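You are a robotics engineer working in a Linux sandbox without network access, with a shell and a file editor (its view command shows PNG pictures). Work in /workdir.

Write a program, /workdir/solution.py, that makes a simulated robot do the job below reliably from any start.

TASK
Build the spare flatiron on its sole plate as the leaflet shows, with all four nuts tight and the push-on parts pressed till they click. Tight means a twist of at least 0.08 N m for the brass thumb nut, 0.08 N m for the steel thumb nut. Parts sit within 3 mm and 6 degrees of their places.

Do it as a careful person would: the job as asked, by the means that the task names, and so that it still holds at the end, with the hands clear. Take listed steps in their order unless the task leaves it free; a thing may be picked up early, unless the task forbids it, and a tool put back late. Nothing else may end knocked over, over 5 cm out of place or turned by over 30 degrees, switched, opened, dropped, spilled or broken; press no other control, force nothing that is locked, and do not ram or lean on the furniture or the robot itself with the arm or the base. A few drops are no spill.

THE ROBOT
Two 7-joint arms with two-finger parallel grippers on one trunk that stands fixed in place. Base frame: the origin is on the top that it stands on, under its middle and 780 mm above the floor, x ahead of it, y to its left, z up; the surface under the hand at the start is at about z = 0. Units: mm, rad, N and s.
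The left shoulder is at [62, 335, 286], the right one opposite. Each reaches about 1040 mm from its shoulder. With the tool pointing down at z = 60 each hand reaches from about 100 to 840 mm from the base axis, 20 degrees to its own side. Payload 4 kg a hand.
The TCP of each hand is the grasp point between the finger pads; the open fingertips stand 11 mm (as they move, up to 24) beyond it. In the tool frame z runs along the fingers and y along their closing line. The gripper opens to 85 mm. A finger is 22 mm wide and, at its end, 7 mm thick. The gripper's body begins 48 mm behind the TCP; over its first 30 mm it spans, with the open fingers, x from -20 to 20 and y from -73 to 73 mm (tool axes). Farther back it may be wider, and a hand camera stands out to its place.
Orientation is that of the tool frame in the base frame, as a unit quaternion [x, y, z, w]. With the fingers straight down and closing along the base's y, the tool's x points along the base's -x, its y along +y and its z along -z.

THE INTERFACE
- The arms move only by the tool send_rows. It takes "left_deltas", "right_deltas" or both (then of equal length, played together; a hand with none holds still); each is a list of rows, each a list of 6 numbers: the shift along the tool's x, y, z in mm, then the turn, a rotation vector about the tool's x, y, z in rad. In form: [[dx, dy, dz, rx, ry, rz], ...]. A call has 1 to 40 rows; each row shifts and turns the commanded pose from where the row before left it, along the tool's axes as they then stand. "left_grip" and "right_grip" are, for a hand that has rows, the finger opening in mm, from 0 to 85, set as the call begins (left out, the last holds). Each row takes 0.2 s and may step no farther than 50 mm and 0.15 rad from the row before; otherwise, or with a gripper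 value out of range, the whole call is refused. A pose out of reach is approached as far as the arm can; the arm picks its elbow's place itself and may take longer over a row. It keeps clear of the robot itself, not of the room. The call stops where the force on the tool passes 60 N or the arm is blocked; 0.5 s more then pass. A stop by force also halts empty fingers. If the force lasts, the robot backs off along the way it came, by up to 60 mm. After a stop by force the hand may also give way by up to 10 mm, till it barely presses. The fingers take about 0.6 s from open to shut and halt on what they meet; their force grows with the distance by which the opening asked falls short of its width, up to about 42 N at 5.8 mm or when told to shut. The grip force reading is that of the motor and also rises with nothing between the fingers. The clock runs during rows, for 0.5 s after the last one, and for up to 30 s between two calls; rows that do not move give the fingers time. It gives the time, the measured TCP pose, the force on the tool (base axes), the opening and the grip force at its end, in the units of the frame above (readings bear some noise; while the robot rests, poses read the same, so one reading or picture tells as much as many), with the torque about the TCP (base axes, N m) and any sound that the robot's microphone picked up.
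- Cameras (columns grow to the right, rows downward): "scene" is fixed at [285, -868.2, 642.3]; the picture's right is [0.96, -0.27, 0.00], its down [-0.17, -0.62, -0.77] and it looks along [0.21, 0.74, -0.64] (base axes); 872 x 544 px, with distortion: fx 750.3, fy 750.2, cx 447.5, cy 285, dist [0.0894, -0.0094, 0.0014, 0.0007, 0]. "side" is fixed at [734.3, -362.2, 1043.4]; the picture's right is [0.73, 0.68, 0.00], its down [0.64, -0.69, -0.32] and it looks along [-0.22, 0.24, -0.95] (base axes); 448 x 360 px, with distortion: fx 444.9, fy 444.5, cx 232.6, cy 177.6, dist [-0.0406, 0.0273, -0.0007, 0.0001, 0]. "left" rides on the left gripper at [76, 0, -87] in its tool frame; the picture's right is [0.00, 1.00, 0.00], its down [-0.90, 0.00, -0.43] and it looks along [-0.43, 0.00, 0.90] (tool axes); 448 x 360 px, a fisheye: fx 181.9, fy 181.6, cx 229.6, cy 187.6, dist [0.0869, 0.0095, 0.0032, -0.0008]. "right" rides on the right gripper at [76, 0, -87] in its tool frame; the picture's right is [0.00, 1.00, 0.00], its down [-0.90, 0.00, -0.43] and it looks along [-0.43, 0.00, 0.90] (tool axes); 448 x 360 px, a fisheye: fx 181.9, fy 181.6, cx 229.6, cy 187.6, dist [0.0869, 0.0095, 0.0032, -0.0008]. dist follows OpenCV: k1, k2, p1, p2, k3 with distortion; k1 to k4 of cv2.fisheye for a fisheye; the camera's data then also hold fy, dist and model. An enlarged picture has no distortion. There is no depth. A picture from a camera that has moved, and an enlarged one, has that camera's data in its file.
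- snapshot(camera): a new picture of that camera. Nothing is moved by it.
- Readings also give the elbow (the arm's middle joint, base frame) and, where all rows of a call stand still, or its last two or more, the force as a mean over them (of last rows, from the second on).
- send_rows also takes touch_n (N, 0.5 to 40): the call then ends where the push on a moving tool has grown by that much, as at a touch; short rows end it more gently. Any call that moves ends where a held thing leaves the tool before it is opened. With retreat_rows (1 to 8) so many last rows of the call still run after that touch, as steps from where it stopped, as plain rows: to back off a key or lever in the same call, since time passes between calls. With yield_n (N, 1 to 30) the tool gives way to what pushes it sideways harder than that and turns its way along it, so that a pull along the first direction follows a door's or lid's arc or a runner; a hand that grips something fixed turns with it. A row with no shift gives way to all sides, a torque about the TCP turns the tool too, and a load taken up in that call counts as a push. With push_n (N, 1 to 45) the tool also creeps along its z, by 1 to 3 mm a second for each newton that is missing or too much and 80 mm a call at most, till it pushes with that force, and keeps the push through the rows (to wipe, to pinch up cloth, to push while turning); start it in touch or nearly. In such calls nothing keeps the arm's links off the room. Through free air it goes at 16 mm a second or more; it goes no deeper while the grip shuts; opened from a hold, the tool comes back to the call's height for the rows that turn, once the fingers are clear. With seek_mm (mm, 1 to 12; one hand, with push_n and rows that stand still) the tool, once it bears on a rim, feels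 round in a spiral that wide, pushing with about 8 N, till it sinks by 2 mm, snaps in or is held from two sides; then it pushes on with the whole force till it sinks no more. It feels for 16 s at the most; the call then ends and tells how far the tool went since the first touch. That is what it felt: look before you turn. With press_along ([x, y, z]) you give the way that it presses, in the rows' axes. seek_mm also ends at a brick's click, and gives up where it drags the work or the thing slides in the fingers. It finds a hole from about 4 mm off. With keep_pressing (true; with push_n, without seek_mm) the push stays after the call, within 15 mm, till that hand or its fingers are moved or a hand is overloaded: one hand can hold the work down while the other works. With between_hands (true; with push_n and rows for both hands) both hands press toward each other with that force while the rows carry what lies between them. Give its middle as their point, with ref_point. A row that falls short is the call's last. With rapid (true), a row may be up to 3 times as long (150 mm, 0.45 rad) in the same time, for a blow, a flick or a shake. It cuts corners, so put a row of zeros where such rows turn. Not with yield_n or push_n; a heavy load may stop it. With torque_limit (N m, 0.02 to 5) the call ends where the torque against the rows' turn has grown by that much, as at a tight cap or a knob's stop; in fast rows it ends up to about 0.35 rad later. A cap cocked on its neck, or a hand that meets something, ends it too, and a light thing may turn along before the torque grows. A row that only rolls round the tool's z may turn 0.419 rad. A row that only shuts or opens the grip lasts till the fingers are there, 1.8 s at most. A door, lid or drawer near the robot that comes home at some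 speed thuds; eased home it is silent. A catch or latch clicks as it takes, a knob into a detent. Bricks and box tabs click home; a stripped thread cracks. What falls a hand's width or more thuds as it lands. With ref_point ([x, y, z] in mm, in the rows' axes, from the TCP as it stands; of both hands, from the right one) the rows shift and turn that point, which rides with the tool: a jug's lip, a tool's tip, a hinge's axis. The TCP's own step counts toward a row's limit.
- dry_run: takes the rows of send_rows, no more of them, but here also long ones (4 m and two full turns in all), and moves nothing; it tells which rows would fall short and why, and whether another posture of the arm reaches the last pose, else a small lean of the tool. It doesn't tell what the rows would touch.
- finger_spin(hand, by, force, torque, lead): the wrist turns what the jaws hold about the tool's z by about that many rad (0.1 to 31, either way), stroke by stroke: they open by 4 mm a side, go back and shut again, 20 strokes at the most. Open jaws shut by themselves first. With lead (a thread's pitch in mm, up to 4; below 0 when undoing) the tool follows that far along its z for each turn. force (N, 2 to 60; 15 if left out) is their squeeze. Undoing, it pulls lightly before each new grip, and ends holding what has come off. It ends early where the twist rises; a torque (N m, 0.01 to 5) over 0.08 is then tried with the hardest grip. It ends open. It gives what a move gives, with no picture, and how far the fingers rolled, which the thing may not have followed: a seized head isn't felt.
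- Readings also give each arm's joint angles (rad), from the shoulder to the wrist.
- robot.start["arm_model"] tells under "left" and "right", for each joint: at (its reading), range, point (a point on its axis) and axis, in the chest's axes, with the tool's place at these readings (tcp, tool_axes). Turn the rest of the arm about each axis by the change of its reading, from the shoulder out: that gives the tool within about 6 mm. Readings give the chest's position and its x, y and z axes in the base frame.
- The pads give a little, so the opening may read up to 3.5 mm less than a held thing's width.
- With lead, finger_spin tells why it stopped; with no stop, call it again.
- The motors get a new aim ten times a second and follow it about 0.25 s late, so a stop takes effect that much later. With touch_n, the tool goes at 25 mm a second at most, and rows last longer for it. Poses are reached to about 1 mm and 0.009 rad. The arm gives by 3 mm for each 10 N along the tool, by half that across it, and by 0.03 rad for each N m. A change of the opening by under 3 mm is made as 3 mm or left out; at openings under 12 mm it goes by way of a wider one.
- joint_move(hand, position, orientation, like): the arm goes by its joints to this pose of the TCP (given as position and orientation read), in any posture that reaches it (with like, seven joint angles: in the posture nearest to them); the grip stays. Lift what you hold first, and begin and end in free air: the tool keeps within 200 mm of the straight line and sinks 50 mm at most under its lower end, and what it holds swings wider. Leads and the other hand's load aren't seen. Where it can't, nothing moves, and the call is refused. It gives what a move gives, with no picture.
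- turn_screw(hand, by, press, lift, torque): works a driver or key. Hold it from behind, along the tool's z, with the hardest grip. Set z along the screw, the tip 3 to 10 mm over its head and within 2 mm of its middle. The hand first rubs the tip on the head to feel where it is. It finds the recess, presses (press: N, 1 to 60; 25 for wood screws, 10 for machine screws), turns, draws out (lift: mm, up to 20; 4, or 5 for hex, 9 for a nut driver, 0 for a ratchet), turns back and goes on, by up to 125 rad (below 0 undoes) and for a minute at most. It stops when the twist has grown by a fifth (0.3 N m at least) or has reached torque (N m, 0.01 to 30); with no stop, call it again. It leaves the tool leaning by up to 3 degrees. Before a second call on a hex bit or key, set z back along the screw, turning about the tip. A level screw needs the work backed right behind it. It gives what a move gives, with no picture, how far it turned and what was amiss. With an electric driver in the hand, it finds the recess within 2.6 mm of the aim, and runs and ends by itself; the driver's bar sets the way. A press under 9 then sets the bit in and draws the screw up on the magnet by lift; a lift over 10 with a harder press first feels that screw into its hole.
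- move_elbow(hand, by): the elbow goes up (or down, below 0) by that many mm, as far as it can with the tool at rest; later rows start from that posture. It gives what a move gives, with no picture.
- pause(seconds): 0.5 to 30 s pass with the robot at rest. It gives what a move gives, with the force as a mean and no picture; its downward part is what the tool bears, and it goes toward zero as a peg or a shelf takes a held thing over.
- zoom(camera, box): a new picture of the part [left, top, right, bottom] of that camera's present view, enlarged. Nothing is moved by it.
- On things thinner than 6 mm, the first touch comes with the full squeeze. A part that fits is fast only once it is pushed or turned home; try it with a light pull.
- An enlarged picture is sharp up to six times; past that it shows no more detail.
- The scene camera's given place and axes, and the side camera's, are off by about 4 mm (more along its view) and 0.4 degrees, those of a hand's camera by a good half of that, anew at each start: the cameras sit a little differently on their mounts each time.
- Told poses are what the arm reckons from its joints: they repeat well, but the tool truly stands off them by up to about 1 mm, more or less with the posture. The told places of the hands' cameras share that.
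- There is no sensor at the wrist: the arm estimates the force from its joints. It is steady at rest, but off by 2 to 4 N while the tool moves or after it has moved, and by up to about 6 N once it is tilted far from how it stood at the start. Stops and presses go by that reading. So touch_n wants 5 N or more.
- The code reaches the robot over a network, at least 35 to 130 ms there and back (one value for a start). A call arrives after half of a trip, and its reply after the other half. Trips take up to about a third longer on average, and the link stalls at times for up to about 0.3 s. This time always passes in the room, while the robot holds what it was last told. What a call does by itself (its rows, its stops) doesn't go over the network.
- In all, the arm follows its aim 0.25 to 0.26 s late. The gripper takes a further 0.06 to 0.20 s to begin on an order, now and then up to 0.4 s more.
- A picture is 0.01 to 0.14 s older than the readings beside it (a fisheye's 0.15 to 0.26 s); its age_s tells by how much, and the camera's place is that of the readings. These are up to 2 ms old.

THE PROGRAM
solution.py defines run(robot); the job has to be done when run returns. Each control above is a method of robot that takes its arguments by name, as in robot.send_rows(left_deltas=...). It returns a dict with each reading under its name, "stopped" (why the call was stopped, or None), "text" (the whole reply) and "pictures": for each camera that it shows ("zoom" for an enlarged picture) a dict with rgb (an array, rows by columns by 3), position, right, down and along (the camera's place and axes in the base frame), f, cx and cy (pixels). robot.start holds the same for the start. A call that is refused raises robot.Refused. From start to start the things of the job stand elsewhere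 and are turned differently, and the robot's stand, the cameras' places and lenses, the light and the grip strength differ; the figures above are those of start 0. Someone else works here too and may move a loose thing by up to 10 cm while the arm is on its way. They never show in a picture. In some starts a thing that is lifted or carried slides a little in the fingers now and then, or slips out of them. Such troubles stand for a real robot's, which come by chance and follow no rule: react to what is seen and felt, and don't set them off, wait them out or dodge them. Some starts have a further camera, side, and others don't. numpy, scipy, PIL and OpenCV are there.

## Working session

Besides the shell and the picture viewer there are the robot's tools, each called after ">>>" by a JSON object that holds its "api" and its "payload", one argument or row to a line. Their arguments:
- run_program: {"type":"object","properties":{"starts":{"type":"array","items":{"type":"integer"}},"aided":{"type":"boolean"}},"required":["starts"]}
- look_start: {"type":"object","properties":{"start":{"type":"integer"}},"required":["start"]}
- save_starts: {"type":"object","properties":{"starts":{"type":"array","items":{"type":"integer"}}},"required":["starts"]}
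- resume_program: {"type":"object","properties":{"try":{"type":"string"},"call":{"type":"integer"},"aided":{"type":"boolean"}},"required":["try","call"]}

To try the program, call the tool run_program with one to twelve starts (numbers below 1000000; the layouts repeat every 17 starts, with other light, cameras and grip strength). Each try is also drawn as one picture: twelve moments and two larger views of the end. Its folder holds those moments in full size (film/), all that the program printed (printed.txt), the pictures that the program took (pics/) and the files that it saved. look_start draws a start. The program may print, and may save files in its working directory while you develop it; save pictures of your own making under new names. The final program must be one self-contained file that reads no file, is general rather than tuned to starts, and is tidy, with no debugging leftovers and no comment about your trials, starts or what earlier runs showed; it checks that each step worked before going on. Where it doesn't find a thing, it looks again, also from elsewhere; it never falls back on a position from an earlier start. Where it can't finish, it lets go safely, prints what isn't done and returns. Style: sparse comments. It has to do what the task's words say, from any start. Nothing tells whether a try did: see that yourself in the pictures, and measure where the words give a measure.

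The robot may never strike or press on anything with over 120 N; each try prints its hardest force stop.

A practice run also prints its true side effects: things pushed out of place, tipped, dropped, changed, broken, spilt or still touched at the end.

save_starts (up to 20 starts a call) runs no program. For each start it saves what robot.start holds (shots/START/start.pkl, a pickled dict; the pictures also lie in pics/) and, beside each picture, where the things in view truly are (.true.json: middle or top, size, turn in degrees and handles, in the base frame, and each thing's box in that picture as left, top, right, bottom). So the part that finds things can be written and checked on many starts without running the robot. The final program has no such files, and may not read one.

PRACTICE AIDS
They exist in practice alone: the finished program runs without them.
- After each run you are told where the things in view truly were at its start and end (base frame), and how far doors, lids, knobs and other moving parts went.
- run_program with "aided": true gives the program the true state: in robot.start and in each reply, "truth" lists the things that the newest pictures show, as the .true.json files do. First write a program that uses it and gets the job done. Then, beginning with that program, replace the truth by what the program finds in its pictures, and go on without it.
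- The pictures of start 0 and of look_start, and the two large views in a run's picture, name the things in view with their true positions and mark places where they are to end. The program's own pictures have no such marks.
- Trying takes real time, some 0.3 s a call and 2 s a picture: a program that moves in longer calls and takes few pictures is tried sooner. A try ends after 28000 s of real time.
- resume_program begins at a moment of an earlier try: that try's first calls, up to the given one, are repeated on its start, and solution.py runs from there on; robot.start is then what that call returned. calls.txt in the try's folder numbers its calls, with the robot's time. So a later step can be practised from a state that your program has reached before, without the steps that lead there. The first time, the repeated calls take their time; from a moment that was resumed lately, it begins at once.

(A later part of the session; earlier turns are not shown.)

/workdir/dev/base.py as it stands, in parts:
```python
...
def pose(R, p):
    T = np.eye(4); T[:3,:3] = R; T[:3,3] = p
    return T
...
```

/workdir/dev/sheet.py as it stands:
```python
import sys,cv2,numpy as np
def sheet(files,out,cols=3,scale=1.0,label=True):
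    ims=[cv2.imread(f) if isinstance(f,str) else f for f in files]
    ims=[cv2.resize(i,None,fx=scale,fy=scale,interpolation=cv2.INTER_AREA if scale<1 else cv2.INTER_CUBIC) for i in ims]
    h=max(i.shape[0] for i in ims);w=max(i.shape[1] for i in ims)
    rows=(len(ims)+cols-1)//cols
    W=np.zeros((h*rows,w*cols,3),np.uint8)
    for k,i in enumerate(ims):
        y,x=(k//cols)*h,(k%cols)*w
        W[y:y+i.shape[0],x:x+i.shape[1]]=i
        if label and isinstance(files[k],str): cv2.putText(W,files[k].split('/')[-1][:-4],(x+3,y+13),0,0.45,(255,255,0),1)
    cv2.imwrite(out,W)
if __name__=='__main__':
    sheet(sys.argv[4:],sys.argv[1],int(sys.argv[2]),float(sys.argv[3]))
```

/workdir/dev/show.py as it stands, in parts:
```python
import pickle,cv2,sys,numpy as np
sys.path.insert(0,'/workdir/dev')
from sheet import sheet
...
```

View /workdir/pics/s.png

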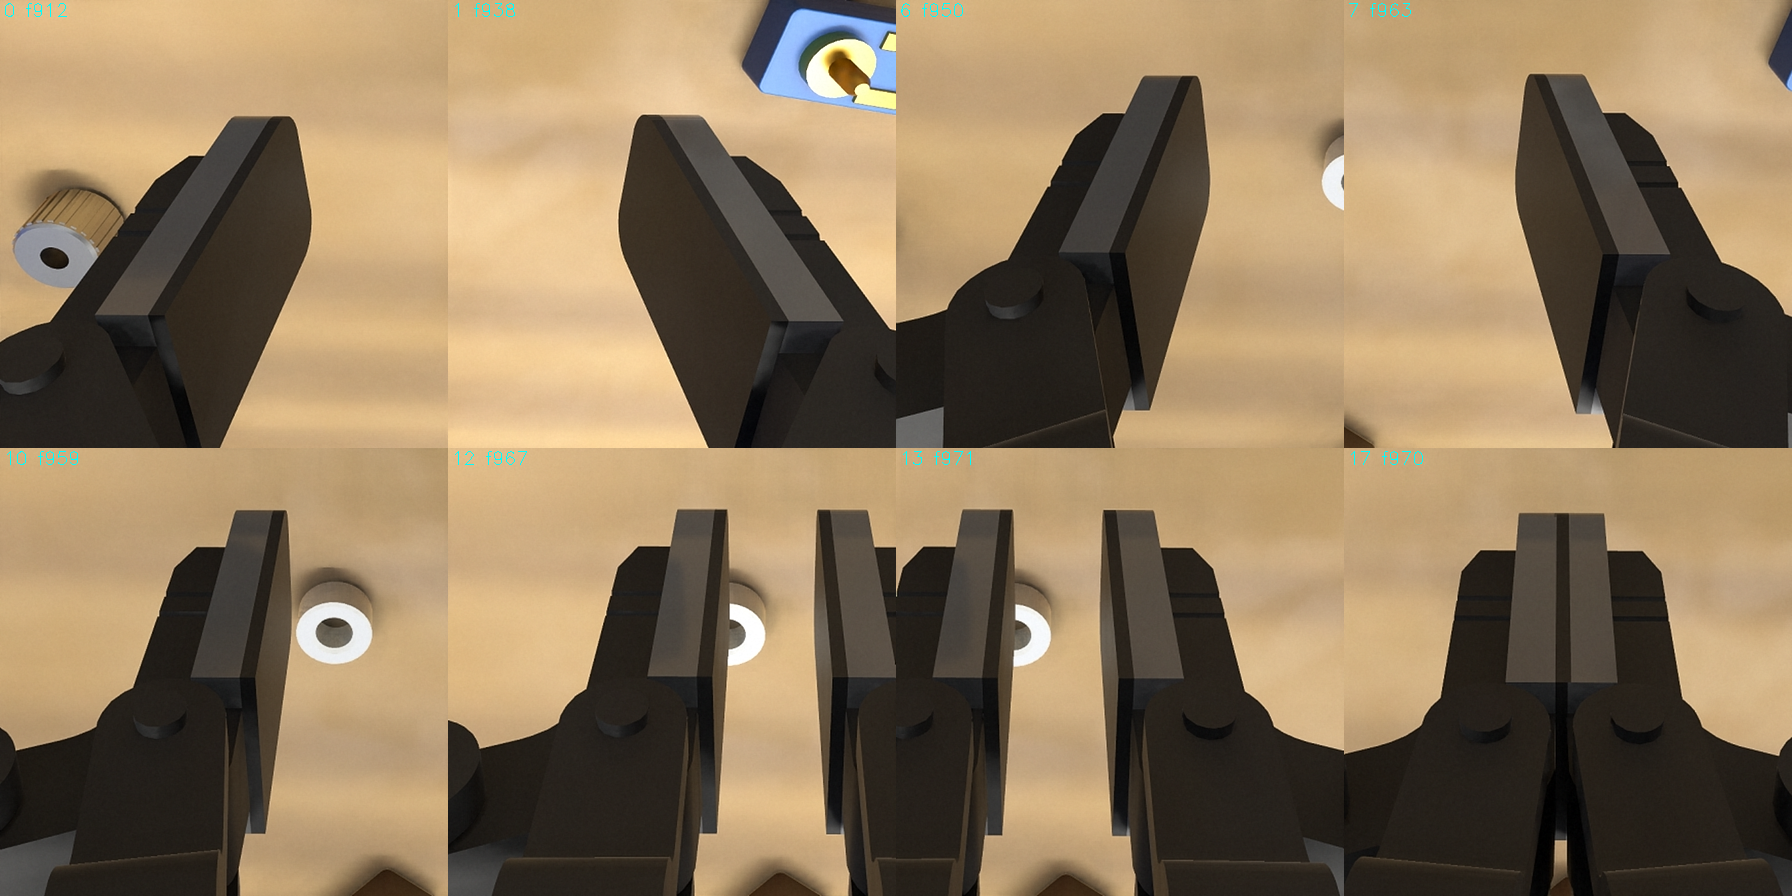

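View /workdir/pics/s2.png

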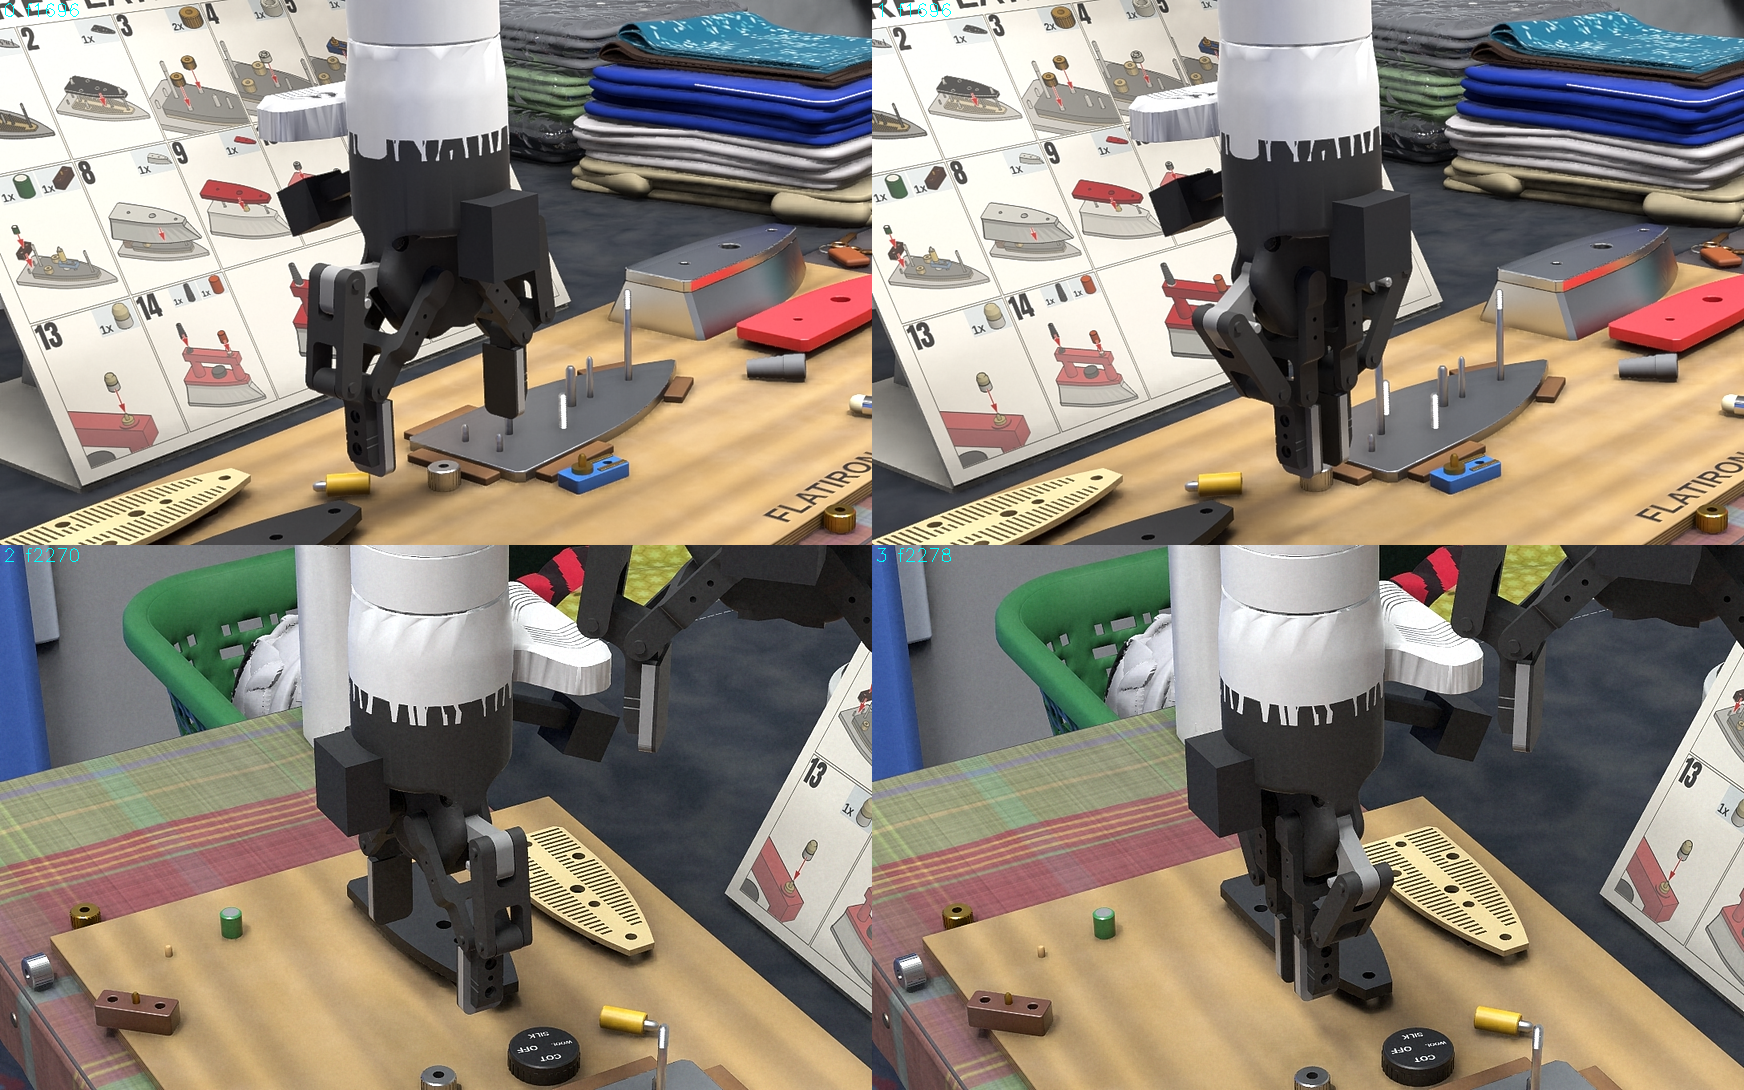

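```bash
cd /workdir; python3 - <<'EOF'
import pickle,numpy as np,cv2,sys
sys.path.insert(0,'dev')
np.set_printoptions(suppress=True,linewidth=200)
from base import *
a=np.arctan2(.4307,.9025)
Rc=np.array([[0,1,0],[-np.cos(a),0,-np.sin(a)],[-np.sin(a),0,np.cos(a)]]).T
for f in ('005_start0','006_start1','006_start13'):
  L=pickle.load(open(f'runs/{f}/log.pkl','rb'))
  for h in ('left','right'):
    A=[];y=[];rot=[]
    for l in L:
        if l['h']!=h or l['tag']=='scene': continue
        p=l['pic'];C=pose(np.array([p['right'],p['down'],p['along']]).T,p['position'])
        R=C[:3,:3]@Rc.T
        A.append(np.c_[R,np.eye(3)[:,:2]]); y.append(C[:3,3]-l['T'][:3,3]); rot.append(np.r_[Rot.from_matrix(R@l['T'][:3,:3].T).as_rotvec()*1000,y[-1]-R@[75.5,0,-86.8],l['T'][:3,3],np.degrees(np.arctan2(R[1,0],R[0,0]))])
    A=np.vstack(A);y=np.concatenate(y);x=np.linalg.lstsq(A,y,rcond=1e-2)[0]
    print(f,h,x.round(2),(A@x-y).std().round(2))
    print(np.array(rot)[::5].round(1))
EOF
```

```text
005_start0 left [ 75.73   0.1  -87.69  -0.56   0.25] 0.13
[[  1.3   0.8   1.6  -0.6   0.    1.  616.1  64.6  84.1 -90.4]
 [ -1.    1.1   1.5  -0.9  -0.    0.9 677.5 174.7  85.8 -90.2]
 [  0.7   0.4   0.8  -0.5   0.1   0.8 617.3 248.8  84.7 -89.8]
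 [ -0.5   0.9   2.1  -0.7  -0.    0.8 485.   20.1 109.1 -90. ]
 [  0.2   1.2   1.8  -0.2   0.1   1.  701.8  -8.9  85.6 -19.8]
 [ -0.5   0.6   1.2  -0.5   0.2   1.  631.2 142.1  83.9 -20.3]
 [  1.5   0.2   1.4  -0.6   0.3   1.  571.1 216.8  84.6 -19.8]
 [  0.2  -0.1   0.4  -0.4  -0.1   0.7 447.4  -5.8 109.1 -19.8]
 [  1.5   1.8   0.9  -0.    0.3   1.1 680.4 -52.6  85.2  50.1]
 [ -0.1  -0.2   0.8  -0.4   0.3   1.  645.3  86.9  85.   49.9]
 [  1.    0.9   1.3  -0.5   0.4   0.8 585.9 161.5  84.6  50. ]
 [ -0.5   1.1   1.8  -0.2   0.4   0.9 460.1 -51.6 109.5  50.2]]
005_start0 right [ 75.74   0.1  -86.06  -0.84   0.86] 0.15
[[   0.9    1.9    0.2   -0.5    1.1   -0.9  337.7 -354.9   55.5   90.3]
 [   0.8    0.6    1.    -0.9    1.3   -1.   293.2 -358.8   54.3   89.7]
 [   1.1    2.2    0.8   -0.7    1.    -0.9  250.2 -189.3   55.5   90. ]
 [   1.1    2.3    2.    -0.6    0.9   -0.9  304.1 -251.7   55.1   89.9]
 [   1.     0.1    2.6   -0.3    0.6   -0.3  282.3 -259.2   55.8   -0.1]
 [   1.     1.1    2.    -0.4    0.9   -0.6  372.5 -365.3   54.9    0. ]
 [   1.4    0.2    1.    -0.7    0.8   -0.5  220.3 -149.6   54.4    0.1]
 [   0.9   -0.1    0.7   -0.6    1.    -0.7  248.9 -187.4   55.4    0. ]
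 [   0.     0.    -0.6   -0.7    0.4   -0.7  473.9 -111.    54.1  -89.9]
 [  -1.2    1.7   -1.    -0.9    0.7   -0.9  408.7 -121.2   54.9  -89.9]
 [   1.4    1.6    2.5   -1.1    0.8   -0.9  304.5 -171.8   55.   -90. ]]
006_start1 left [ 37.79  -0.44 -87.42  26.4  -26.6 ] 0.03
[[ -0.5  -2.8   0.8  -0.1   0.2   0.5 560.6 -59.7 109.8 -44.7]
 [ -0.4  -2.7   0.9  -0.1   0.2   0.4 560.6 -59.7 109.7 -44.7]
 [ -0.2  -2.7  -0.9  -0.1   0.3   0.4 560.6 -59.6 109.6 -44.7]
 [ -0.2  -2.7  -0.8   0.    0.3   0.4 560.6 -59.6 109.5 -44.7]]
006_start1 right [ 38.18   0.51 -86.1  -26.92  27.27] 0.07
[[   0.5   -2.8    0.3   -0.3    1.2   -0.5  399.6 -189.4   74.6  135.1]
 [   0.5   -2.7    0.3   -0.1    1.3   -0.7  399.4 -189.4   74.7  135.1]
 [   0.6   -2.7    0.4   -0.1    1.3   -0.7  399.4 -189.4   74.6  135.1]
 [   0.7   -2.8    0.5   -0.1    1.4   -0.7  399.4 -189.4   74.6  135.1]]
006_start13 left [ 37.84  -0.28 -87.32  26.57 -26.48] 0.05
[[ -1.1  -2.9  -0.8   0.    0.3   0.4 560.4 -60.6 110.6 -44.8]
 [ -1.   -2.7  -0.9   0.    0.2   0.4 560.4 -60.5 110.4 -44.8]
 [ -1.   -2.7  -1.    0.1   0.2   0.3 560.3 -60.5 110.4 -44.8]
 [ -0.9  -2.6  -1.    0.    0.2   0.3 560.3 -60.5 110.3 -44.8]]
006_start13 right [ 38.14   0.51 -86.28 -26.96  27.01] 0.04
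[[  -0.6    0.2   -1.3   -0.1    1.    -0.3  399.9 -188.9   75.1  135.2]
 [  -1.7   -0.7   -0.8   -0.1    1.1   -0.5  400.1 -189.2   75.   135.2]
 [  -1.6   -0.7   -0.9   -0.1    1.1   -0.6  400.1 -189.2   74.9  135.2]
 [  -1.6   -0.7   -0.8   -0.1    1.    -0.6  400.1 -189.1   74.9  135.2]]
```

```bash
cd /workdir
cat > src/a_geom.py <<'EOF'
import numpy as np
import cv2
from scipy.spatial import ConvexHull
from scipy.spatial.transform import Rotation

X, Y, Z = np.eye(3)
rad = np.radians


def unit(v):
    v = np.asarray(v, float)
    return v / np.maximum(np.linalg.norm(v, axis=-1, keepdims=True), 1e-12)


def turn(axis, angle=1.0):
    return cv2.Rodrigues(np.asarray(axis, float) * angle)[0]


def rotvec(R):
    return Rotation.from_matrix(R).as_rotvec()


def angle(a, b):
    return np.arccos(np.clip(np.dot(unit(a), unit(b)), -1, 1))


def pose(R=None, p=(0, 0, 0)):
    T = np.eye(4)
    T[:3, 3] = p
    if R is not None:
        T[:3, :3] = R
    return T


def shift(x, y, z):
    return pose(None, (x, y, z))


def inv(T):
    return pose(T[:3, :3].T, -T[:3, :3].T @ T[:3, 3])


def carry(T, points):
    return np.asarray(points, float) @ T[:3, :3].T + T[:3, 3]


def moved(T, d=(0, 0, 0), w=(0, 0, 0)):
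    """T shifted by d and turned by w about its own origin, both in base axes."""
    return pose(turn(w) @ T[:3, :3], T[:3, 3] + d)


def swing(a, b):
    """The smallest rotation that takes direction a to direction b."""
    axis = np.cross(unit(a), unit(b))
    if np.linalg.norm(axis) < 1e-9:
        axis = np.cross(a, X if abs(unit(a)[0]) < 0.9 else Y)
    return turn(unit(axis), angle(a, b))


def downward(yaw):
    c, s = np.cos(yaw), np.sin(yaw)
    return np.array([[c, s, 0], [s, -c, 0], [0, 0, -1.0]])


def heading(v):
    return np.arctan2(v[1], v[0])


def circle(r, n=32):
    a = np.arange(n) * 2 * np.pi / n
    return r * np.c_[np.cos(a), np.sin(a)]


def oblong(hx, hy, r, n=3):
    points = []
    for k, (sx, sy) in enumerate(((1, 1), (-1, 1), (-1, -1), (1, -1))):
        a = (k + np.linspace(0, 1, n + 1)) * np.pi / 2
        points.append(np.c_[sx * (hx - r) + r * np.cos(a), sy * (hy - r) + r * np.sin(a)])
    return np.vstack(points)


def mirrored(half):
    half = np.array(half, float)
    return np.vstack([half[::-1], half * [1, -1]])


def ring(outline, z):
    return np.c_[outline, np.full(len(outline), float(z))]


class Shape:
    """A body made of convex lofts: its edges, coloured skin points and hulls."""

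    def __init__(self, step=1.0):
        self.step = step
        self.edges = np.zeros((0, 14))
        self.skin = np.zeros((0, 6))
        self.colours = np.zeros(0, 'U8')
        self.corners = np.zeros((0, 3))
        self.hulls = []

    def _edge(self, a, b, n1, n2, crease):
        rows = []
        for a, b, n1, n2, crease in zip(a, b, n1, n2, crease):
            length = np.linalg.norm(b - a)
            k = max(1, int(round(length / self.step)))
            rest = np.r_[unit(b - a), n1, n2, crease, length / k]
            rows.append(np.c_[a + np.outer((np.arange(k) + 0.5) / k, b - a), np.tile(rest, (k, 1))])
        self.edges = np.vstack([self.edges] + rows)

    def _paint(self, points, normals, colour):
        self.skin = np.vstack([self.skin, np.c_[points, np.broadcast_to(normals, points.shape)]])
        self.colours = np.r_[self.colours, [colour] * len(points)]

    def loft(self, rings, colour='', at=np.eye(4), lines=(), sharp=50):
        r = carry(at, np.array(rings))
        after = np.roll(r, -1, 1)
        sides = unit(np.cross(after[1:] - r[:-1], r[1:] - after[:-1]))
        up = np.broadcast_to(at[:3, 2], r[:1].shape)
        faces = np.concatenate([-up, sides, up])
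        limit = np.cos(rad(sharp))
        for k in range(len(r)):
            crease = (np.sum(faces[k] * faces[k + 1], 1) < limit) | (k in lines)
            self._edge(r[k], after[k], faces[k], faces[k + 1], crease)
        for k, n in enumerate(sides):
            before = np.roll(n, 1, 0)
            self._edge(r[k], r[k + 1], before, n, np.sum(before * n, 1) < limit)
            height = np.linalg.norm(r[k + 1] - r[k], axis=1).mean()
            for j in range(len(n)):
                width = np.linalg.norm(after[k, j] - r[k, j])
                for s in self._spread(width):
                    t = self._spread(height)[:, None]
                    low, high = (r[i, j] + s * (after[i, j] - r[i, j]) for i in (k, k + 1))
                    self._paint(low + t * (high - low), n[j], colour)
        for k, normal in ((0, -at[:3, 2]), (-1, at[:3, 2])):
            middle = r[k].mean(0)
            rim = np.vstack([a + np.outer(self._spread(np.linalg.norm(b - a)), b - a)
                             for a, b in zip(r[k], after[k])])
            for s in (0.55, 0.8):
                self._paint(middle + s * (rim - middle), normal, colour)
        points = r.reshape(-1, 3)
        self.corners = np.vstack([self.corners, points])
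        self.hulls.append(np.unique(ConvexHull(points).equations.round(3), axis=0))
        return self

    def _spread(self, length):
        k = max(1, int(round(length / (2.5 * self.step))))
        return (np.arange(k) + 0.5) / k

    def lathe(self, profile, colour='', at=np.eye(4), lines=(), n=32):
        return self.loft([ring(circle(r, n), z) for r, z in profile], colour, at, lines)

    def prism(self, outline, z0, z1, colour='', at=np.eye(4)):
        return self.loft([ring(outline, z0), ring(outline, z1)], colour, at)

    def mark(self, outline, z, x=0.0, y=0.0, side=1):
        """A line on a level face, such as the rim of a hole."""
        a = ring(np.asarray(outline) + [x, y], z)
        n = np.tile(Z * side, (len(a), 1))
        self._edge(a, np.roll(a, -1, 0), n, n, np.ones(len(a)))
        return self

    def blocks(self, points, eye, margin=-0.25):
        """Which points this body hides from the eye (all in its own frame)."""
        hidden = np.zeros(len(points), bool)
        for hull in self.hulls:
            near = points @ hull[:, :3].T + hull[:, 3] - margin
            far = hull[:, :3] @ eye + hull[:, 3] - margin
            with np.errstate(divide='ignore', invalid='ignore'):
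                t = near / (near - far)
            enter = np.where(near > 0, np.where(far < 0, t, 2), 0).max(1)
            leave = np.where((near <= 0) & (far > 0), t, 1).min(1)
            hidden |= enter < leave
        return hidden

    def contour(self, eye):
        """Points, tangents and lengths of the edges that show from the eye."""
        e = self.edges
        ray = eye - e[:, :3]
        front1, front2 = np.sum(ray * e[:, 6:9], 1) > 0, np.sum(ray * e[:, 9:12], 1) > 0
        e = e[(front1 != front2) | (front1 & (e[:, 12] > 0))]
        e = e[~self.blocks(e[:, :3], eye)]
        return e[:, :3], e[:, 3:6], e[:, 13]
EOF
cat > dev/ortho.py <<'EOF'
import sys,pickle
sys.path.insert(0,'/workdir/src'); sys.path.insert(0,'/workdir/dev')
from a_geom import *
np.set_printoptions(suppress=True,linewidth=200,precision=2)
def campose(p): return pose(np.array([p['right'],p['down'],p['along']]).T,p['position'])
def ortho(p,F,xr,yr,res,C=None,grid=10):
    C=campose(p) if C is None else C
    xs=np.arange(xr[0],xr[1],res);ys=np.arange(yr[1],yr[0],-res)
    G=np.stack([*np.meshgrid(xs,ys),np.zeros((len(ys),len(xs)))],-1)
    q=carry(inv(C)@F,G); u=(p['cx']+p['f']*q[...,0]/q[...,2]).astype('f4');v=(p['cy']+p['f']*q[...,1]/q[...,2]).astype('f4')
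    im=cv2.remap(p['rgb'][...,::-1].copy(),u,v,cv2.INTER_CUBIC)
    if grid:
      for x in range(int(np.ceil(xr[0]/grid))*grid,int(xr[1]),grid):
        for y in range(int(np.ceil(yr[0]/grid))*grid,int(yr[1]),grid):
            c=(int(round((x-xr[0])/res)),int(round((yr[1]-y)/res))); cv2.circle(im,c,2 if x%50==0 and y==0 else 1,(255,255,0),-1)
        cv2.putText(im,str(x),(int((x-xr[0])/res)-8,12),0,0.35,(255,255,0),1)
    return im
EOF
python3 - <<'EOF'
import sys; sys.path.insert(0,'/workdir/dev')
from ortho import *
from sheet import sheet
L=pickle.load(open('runs/005_start0/log.pkl','rb'))
R=turn(Z,rad(45))
ims=[ortho(L[14]['pic'],pose(R,[304,-212,23]),(-110,110),(-50,50),.23),
ortho(L[28]['pic'],pose(R,[244,-152,20]),(-110,110),(-50,50),.23),
ortho(L[78]['pic'],pose(R,[677,125,25]),(-110,110),(-50,50),.23),
ortho(L[82]['pic'],pose(R,[618,200,49]),(-110,110),(-50,50),.23),
ortho(L[87]['pic'],pose(R,[485,-20,15]),(-110,110),(-50,50),.23),
ortho(L[106]['pic'],pose(R,[485,-20,15]),(-110,110),(-50,50),.23)]
sheet(ims,'pics/s.png',2,1)
EOF
```

```text
(no output)
```

View /workdir/pics/s.png

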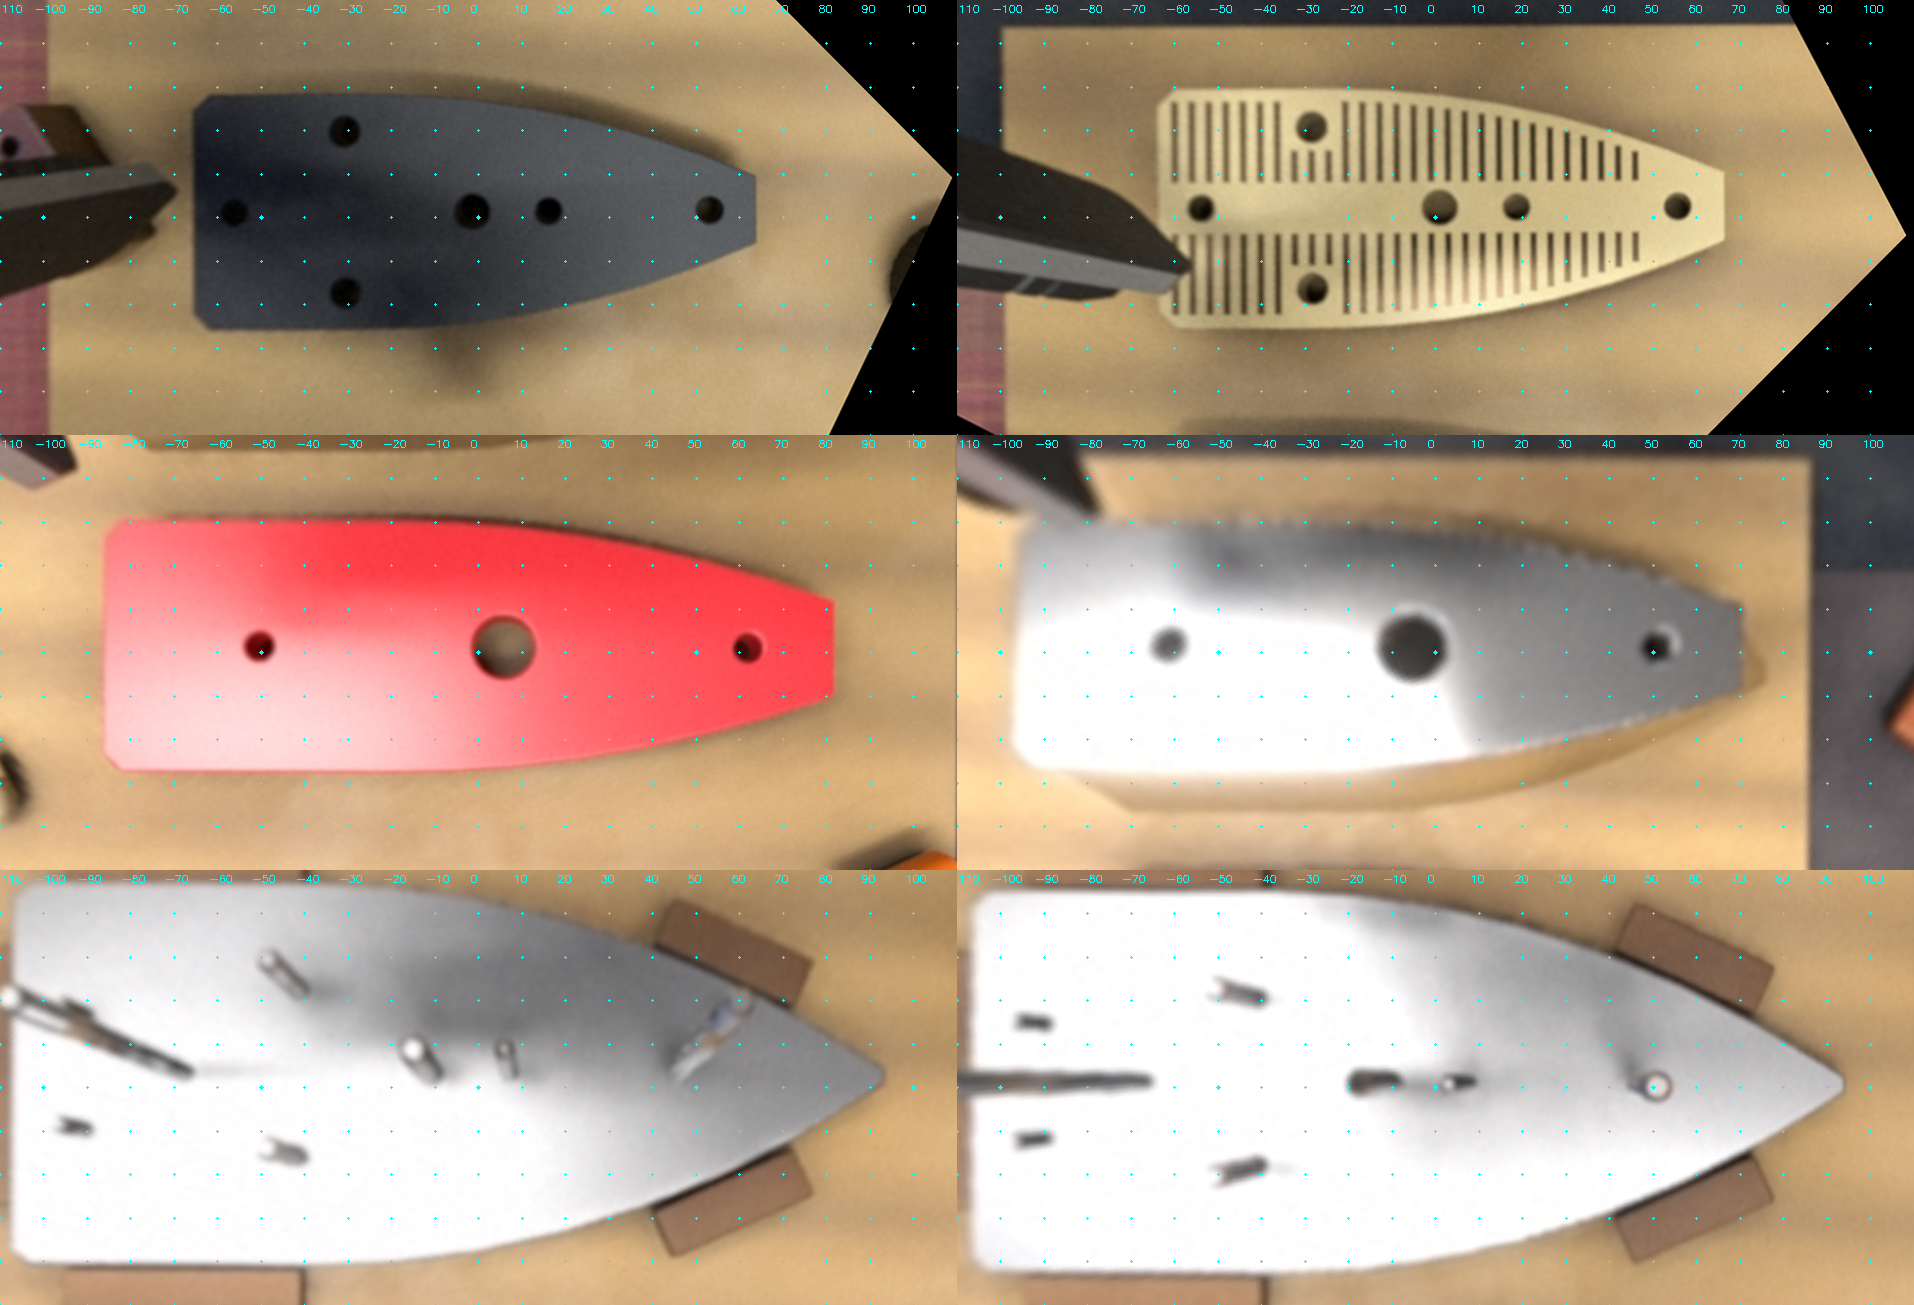

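```bash
cd /workdir; python3 - <<'EOF'
import re
s=open('src/a_geom.py').read()
s=s[:s.index('    def contour(self, eye):')]+'''    def contour(self, eye):
        """Indices of the edges that show from the eye."""
        e = self.edges
        ray = eye - e[:, :3]
        front1, front2 = np.sum(ray * e[:, 6:9], 1) > 0, np.sum(ray * e[:, 9:12], 1) > 0
        k = np.flatnonzero((front1 != front2) | (front1 & (e[:, 12] > 0)))
        return k[~self.blocks(e[k, :3], eye)]
'''
open('src/a_geom.py','w').write(s)
EOF
cat > src/c_view.py <<'EOF'


class View:
    """A picture with its camera's pose and the bodies that may hide things in it."""

    def __init__(self, picture, camera, screens=()):
        self.rgb = picture['rgb']
        self.f, self.cx, self.cy = picture['f'], picture['cx'], picture['cy']
        self.fy, self.dist = picture.get('fy', self.f), picture.get('dist')
        self.fisheye = picture.get('model') == 'fisheye'
        self.camera, self.screens = camera, list(screens)
        self.cache = {}

    @property
    def eye(self):
        return self.camera[:3, 3]

    def project(self, points):
        q = (np.asarray(points, float) - self.eye) @ self.camera[:3, :3]
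        if self.fisheye:
            r = np.maximum(np.hypot(q[..., 0], q[..., 1]), 1e-9)
            a = np.arctan2(r, q[..., 2])
            k = a * np.polyval(np.r_[self.dist[::-1], 1], a * a) / r
        else:
            k = 1 / np.maximum(q[..., 2], 1e-3)
            if self.dist is not None:
                r2 = np.minimum((q[..., 0] ** 2 + q[..., 1] ** 2) * k * k, 2)
                k = k * (1 + self.dist[0] * r2 + self.dist[1] * r2 * r2)
        return np.stack([self.cx + self.f * k * q[..., 0], self.cy + self.fy * k * q[..., 1]], -1)

    def inside(self, uv, border=3):
        h, w = self.rgb.shape[:2]
        return ((uv[..., 0] > border) & (uv[..., 0] < w - 1 - border)
                & (uv[..., 1] > border) & (uv[..., 1] < h - 1 - border))

    def shows(self, points, screens=()):
        seen = self.inside(self.project(points))
        for shape, T, margin in self.screens + list(screens):
            back = inv(T)
            seen[seen] = ~shape.blocks(carry(back, points[seen]), carry(back, self.eye), margin)
        return seen

    def grain(self, point):
        """Millimetres per pixel at the point."""
        ray = point - self.eye
        slant = 1 if self.fisheye else max(unit(ray) @ self.camera[:3, 2], 0.3) ** 1.5
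        return np.linalg.norm(ray) * slant / self.f

    @staticmethod
    def pick(image, uv):
        flat = np.clip(uv.reshape(-1, 2), -9, 9000).astype(np.float32)
        n = len(flat)
        flat = np.resize(flat, (n // 512 + 1, 512, 2))
        out = cv2.remap(image, flat, None, cv2.INTER_LINEAR, borderMode=cv2.BORDER_REPLICATE)
        return out.reshape(-1, image.shape[2])[:n].reshape(uv.shape[:-1] + (-1,))

    def tensor(self, blur):
        """Colour gradients as (xx - yy, 2 xy, xx + yy), per blur length."""
        blur = float(2 ** (np.round(2 * np.log2(np.clip(blur, 1, 8))) / 2))
        if blur not in self.cache:
            tone = cv2.GaussianBlur(self.rgb.astype(np.float32), (0, 0), blur)
            tone = cv2.transform(np.log(tone + 40), OPPONENT)
            gx, gy = (cv2.Sobel(tone, -1, a, b, scale=(blur + 0.5) / 8) for a, b in ((1, 0), (0, 1)))
            xx, yy, xy = (cv2.transform(g, np.ones((1, 3))) for g in (gx * gx, gy * gy, gx * gy))
            self.cache[blur] = cv2.merge([xx - yy, 2 * xy, xx + yy])
        return self.cache[blur]

    def across(self, points, tangents):
        """Directions across edges: in space, and as doubled angles in the picture."""
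        normals = unit(np.cross(tangents, points - self.eye))
        t = unit(self.project(points + 0.1 * tangents) - self.project(points))
        return normals, np.c_[t[:, 1] ** 2 - t[:, 0] ** 2, -2 * t[:, 0] * t[:, 1]]

    def feel(self, points, tangents, reach):
        """For each edge point: its normal, the way to the best edge along it, and its strength."""
        normals, double = self.across(points, tangents)
        grain = self.grain(points.mean(0))
        blur = max(1.0, reach / grain / 9)
        step = blur * grain * 0.7
        k = int(np.ceil(reach / step)) + 1
        s = np.arange(-k, k + 1) * step
        t = self.pick(self.tensor(blur), self.project(points[:, None] + s[:, None] * normals[:, None]))
        aligned = np.sum(t[..., :2] * double[:, None], -1)
        g = np.sqrt(np.maximum(aligned + t[..., 2], 0))
        strength = (np.maximum(aligned, 0) / (t[..., 2] + FAINT ** 2))[:, 1:-1]
        strength = strength * ((g[:, 1:-1] >= g[:, :-2]) & (g[:, 1:-1] > g[:, 2:]))
        merit = strength * np.exp(-(s[1:-1] / reach) ** 2) * (g[:, 1:-1] + 1e-6) ** 0.25
        i, j = np.arange(len(points)), merit.argmax(1)
        a, b, c = g[i, j], g[i, j + 1], g[i, j + 2]
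        fine = np.clip((a - c) / np.minimum(a - 2 * b + c, -1e-9) / 2, -0.5, 0.5)
        return normals, s[j + 1] + fine * step, strength[i, j]


OPPONENT = np.array([[0.33, 0.34, 0.33], [1.0, -1.0, 0.0], [0.45, 0.45, -0.9]], np.float32)
FAINT = 0.02


def visible_edges(shape, T, view, screens=(), most=400):
    k = shape.contour(carry(inv(T), view.eye))
    k = k[view.shows(carry(T, shape.edges[k, :3]), screens)]
    k = k[np.linspace(0, len(k) - 1, min(most, len(k))).astype(int)]
    e = shape.edges[k]
    return carry(T, e[:, :3]), e[:, 3:6] @ T[:3, :3].T, k
EOF
cat > dev/para.py <<'EOF'
import sys,pickle
import numpy as np
for f in ('a_geom','c_view'): exec(open(f'/workdir/src/{f}.py').read())
sys.path.insert(0,'/workdir/dev')
from sheet import sheet
np.set_printoptions(suppress=True,linewidth=200,precision=2)
def campose(p): return pose(np.array([p['right'],p['down'],p['along']]).T,p['position'])
a_=np.arctan2(.4307,.9025)
MOUNT=pose(np.array([[0,1,0],[-np.cos(a_),0,-np.sin(a_)],[-np.sin(a_),0,np.cos(a_)]]).T,[75.7,0,-86.8])
def draw(view,items,scale=1):
    im=cv2.resize(view.rgb[...,::-1],None,fx=scale,fy=scale,interpolation=cv2.INTER_CUBIC)
    for shape,T in items:
        P,_,_=visible_edges(shape,T,view,most=2000)
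        for u in (view.project(P)+.5)*scale-.5 if len(P) else []:
            cv2.circle(im,(int(u[0]*16),int(u[1]*16)),8,(0,255,0),-1,cv2.LINE_AA,4)
    return im
def solve(params,free,scene,reaches=(3,2,1.5,1,.7,.5,.4,.4),prior={},verbose=True):
    """scene(params) -> list of (view, camera pose, shape, T)"""
    p=dict(params); p0=dict(params)
    for reach in reaches:
        S=scene(p); obs=[]
        for v,C,sh,T in S:
            v.camera=C
            P,t,k=visible_edges(sh,T,v)
            if len(P)<3: obs.append(None); continue
            m,o,w=v.feel(P,t,reach)
            Ci=inv(C)
            obs.append((k,m@C[:3,:3],carry(Ci,P),o,w*np.maximum(0,1-(o/reach/1.2)**2)**2))
        J=[]
        for n in free:
            q=dict(p); q[n]+=1e-4; col=[]
            for (v,C,sh,T),ob in zip(scene(q),obs):
                if ob is None: continue
                try: d=np.sum((carry(inv(C)@T,sh.edges[ob[0],:3])-ob[2])*ob[1],1)/1e-4
                except IndexError: d=np.zeros(len(ob[0]))
                d[np.abs(d)>500]=0
                col.append(d)
            J.append(np.concatenate(col))
        J=np.array(J).T; o=np.concatenate([x[3] for x in obs if x]); w0=np.concatenate([x[4] for x in obs if x])
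        lam=np.array([(.3/prior.get(n,5))**2*10 for n in free]); dev=np.array([p[n]-p0[n] for n in free]); d=np.zeros(len(free))
        for it in range(4):
            w=w0/(1+((o-J@d)/(reach/3))**2)
            H=J.T@(J*w[:,None])+np.diag(lam)
            d=np.linalg.solve(H,J.T@(w*o)-lam*dev)
        for n,x in zip(free,d): p[n]+=x
    sd=np.sqrt(np.diag(np.linalg.inv(H)))*.3
    if verbose: print(' '.join(f'{n}={p[n]:.2f}({s:.2f})' for n,s in zip(free,sd)),'| rms',np.sqrt(np.sum(w0*o*o)/w0.sum()).round(3),'support',w0.mean().round(2))
    return p
def P6(p,k): return pose(turn(rad(np.array([p.get(k+n,0) for n in('a','b','c')]))),[p.get(k+n,0) for n in 'xyz'])
def six(k): return [k+n for n in 'xyzabc']
EOF
cat > dev/m_finger.py <<'EOF'
exec(open('/workdir/dev/para.py').read())
from functools import lru_cache
@lru_cache(200)
def pad(hx,r,th,ln):
    a=np.linspace(0,np.pi/2,5)
    out=np.vstack([[[-hx,-ln],[hx,-ln]],np.c_[hx-r+r*np.cos(a),-r+r*np.sin(a)],np.c_[-hx+r-r*np.sin(a),-r+r*np.cos(a)]])
    s=Shape(.7).prism(out,-th,0,at=pose(np.array([[1,0,0],[0,0,-1],[0,1,0]])))
    e=s.edges
    keep=~((e[:,1]>th-.1)&(e[:,2]<-7))&(e[:,2]>-30)
    s.edges=e[keep]
    return s
runs=['006_start1','006_start10','006_start13']
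V=[]
for r in runs:
    for l in pickle.load(open(f'runs/{r}/log.pkl','rb')):
        if l['tag']=='finger' and l['width']>5: V.append((r[4:]+l['h'][0],View(l['pic'],None),round(l['width']/5)*5 if l['width']>20 else 12))
keys=sorted({v[0] for v in V})
p=dict(hx=11,r=4,th=7.5,ln=37.5,L=57.05,y0=5,w0=0,w1=0)
for k in keys: p.update({n:0 for n in six(k)})
def tip(p,w): return 11+np.sqrt(p['L']**2-(w/2-p['y0'])**2)-np.sqrt(p['L']**2-(42.5-p['y0'])**2)
def scene(p):
    S=[]; sh=pad(p['hx'],p['r'],p['th'],p['ln'])
    for i,(k,v,w) in enumerate(V):
        C=pose(P6(p,k)[:3,:3]@MOUNT[:3,:3],MOUNT[:3,3]+P6(p,k)[:3,3]); s=1 if i%2 else -1
        T=shift(0,s*(w/2+p['w0']+p.get(f'w{w}',0)),tip(p,w)+p.get(f'z{w}',0))
        if s<0: T=T@np.diag([1,-1,1,1])
        S.append((v,C,sh,T))
    return S
def inv(T): return np.linalg.inv(T)
free=[k+n for k in keys for n in 'xyz']
pr={k+n:(1.3 if n in 'xyz' else .15) for k in keys for n in 'xyzabc'}
p=solve(p,free+['w0'],scene,(3,2.5,2,1.5),pr)
for w in (70,55,40,25,12): p[f'w{w}']=0;p[f'z{w}']=0
p=solve(p,sum((six(k) for k in keys),[])+['w0','r','th','L','y0','hx'],scene,(1.5,1,.7,.5,.4,.3),pr)
p=solve(p,sum((six(k) for k in keys),[])+['w0','r','th']+[f'{a}{w}' for a in 'wz' for w in (70,55,40,25,12)],scene,(.4,.3),pr)
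print([(w,round(tip(p,w)+p.get(f'z{w}',0),2)) for w in (85,70,55,40,25,12,0)])
S=scene(p); sheet([draw(S[i][0],[S[i][2:]]) for i in (0,1,4,9,10,23,36,47)],'pics/s.png',4)
EOF
time python3 dev/m_finger.py
```

```text
start10lx=-0.45(0.04) start10ly=1.32(0.01) start10lz=1.30(0.06) start10rx=-0.20(0.03) start10ry=0.94(0.01) start10rz=-5.27(0.06) start13lx=0.06(0.04) start13ly=0.78(0.01) start13lz=-1.75(0.06) start13rx=-0.80(0.03) start13ry=-0.49(0.01) start13rz=1.53(0.06) start1lx=-1.82(0.04) start1ly=-0.15(0.01) start1lz=0.47(0.06) start1rx=-0.19(0.03) start1ry=-0.46(0.01) start1rz=-3.56(0.06) w0=0.20(0.01) | rms 0.28 support 0.85
start10lx=-0.67(0.08) start10ly=1.47(0.09) start10lz=0.89(0.09) start10la=0.05(0.03) start10lb=-0.01(0.04) start10lc=0.04(0.03) start10rx=-0.42(0.08) start10ry=0.90(0.08) start10rz=-5.83(0.09) start10ra=-0.07(0.03) start10rb=-0.01(0.04) start10rc=0.05(0.03) start13lx=-0.09(0.08) start13ly=0.64(0.09) start13lz=-2.31(0.09) start13la=-0.03(0.03) start13lb=-0.00(0.04) start13lc=-0.06(0.03) start13rx=-1.04(0.08) start13ry=-0.49(0.08) start13rz=1.12(0.09) start13ra=0.09(0.03) start13rb=-0.02(0.04) start13rc=-0.12(0.03) start1lx=-2.04(0.08) start1ly=-0.32(0.08) start1lz=0.05(0.09) start1la=-0.10(0.03) start1lb=-0.03(0.04) start1lc=0.00(0.03) start1rx=-0.41(0.08) start1ry=-0.39(0.08) start1rz=-4.07(0.09) start1ra=0.13(0.03) start1rb=-0.02(0.04) start1rc=-0.11(0.03) w0=0.15(0.01) r=4.66(0.07) th=6.55(0.02) L=57.27(0.60) y0=5.78(0.25) hx=10.92(0.01) | rms 0.04 support 0.88
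start10lx=-0.69(0.10) start10ly=1.59(0.08) start10lz=0.87(0.12) start10la=0.09(0.03) start10lb=-0.01(0.04) start10lc=0.08(0.03) start10rx=-0.44(0.10) start10ry=0.87(0.08) start10rz=-5.85(0.12) start10ra=-0.09(0.03) start10rb=-0.00(0.04) start10rc=0.07(0.03) start13lx=-0.11(0.10) start13ly=0.54(0.08) start13lz=-2.34(0.12) start13la=-0.06(0.03) start13lb=0.01(0.04) start13lc=-0.09(0.03) start13rx=-1.03(0.10) start13ry=-0.50(0.08) start13rz=1.13(0.12) start13ra=0.13(0.03) start13rb=-0.03(0.04) start13rc=-0.16(0.03) start1lx=-2.02(0.10) start1ly=-0.43(0.08) start1lz=0.06(0.12) start1la=-0.15(0.03) start1lb=-0.04(0.04) start1lc=-0.01(0.03) start1rx=-0.41(0.10) start1ry=-0.35(0.08) start1rz=-4.08(0.12) start1ra=0.18(0.03) start1rb=-0.02(0.04) start1rc=-0.14(0.03) w0=0.14(0.04) r=4.70(0.07) th=6.55(0.02) w70=0.01(0.02) w55=-0.00(0.02) w40=0.01(0.03) w25=0.02(0.03) w12=0.00(0.04) z70=0.01(0.05) z55=0.00(0.06) z40=-0.00(0.06) z25=0.00(0.07) z12=0.01(0.07) | rms 0.036 support 0.88
[(85, np.float64(11.0)), (70, np.float64(16.31)), (55, np.float64(20.04)), (40, np.float64(22.52)), (25, np.float64(23.93)), (12, np.float64(24.33)), (0, np.float64(24.03))]
real	0m5.265s
user	0m5.423s
sys	0m1.260s
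```

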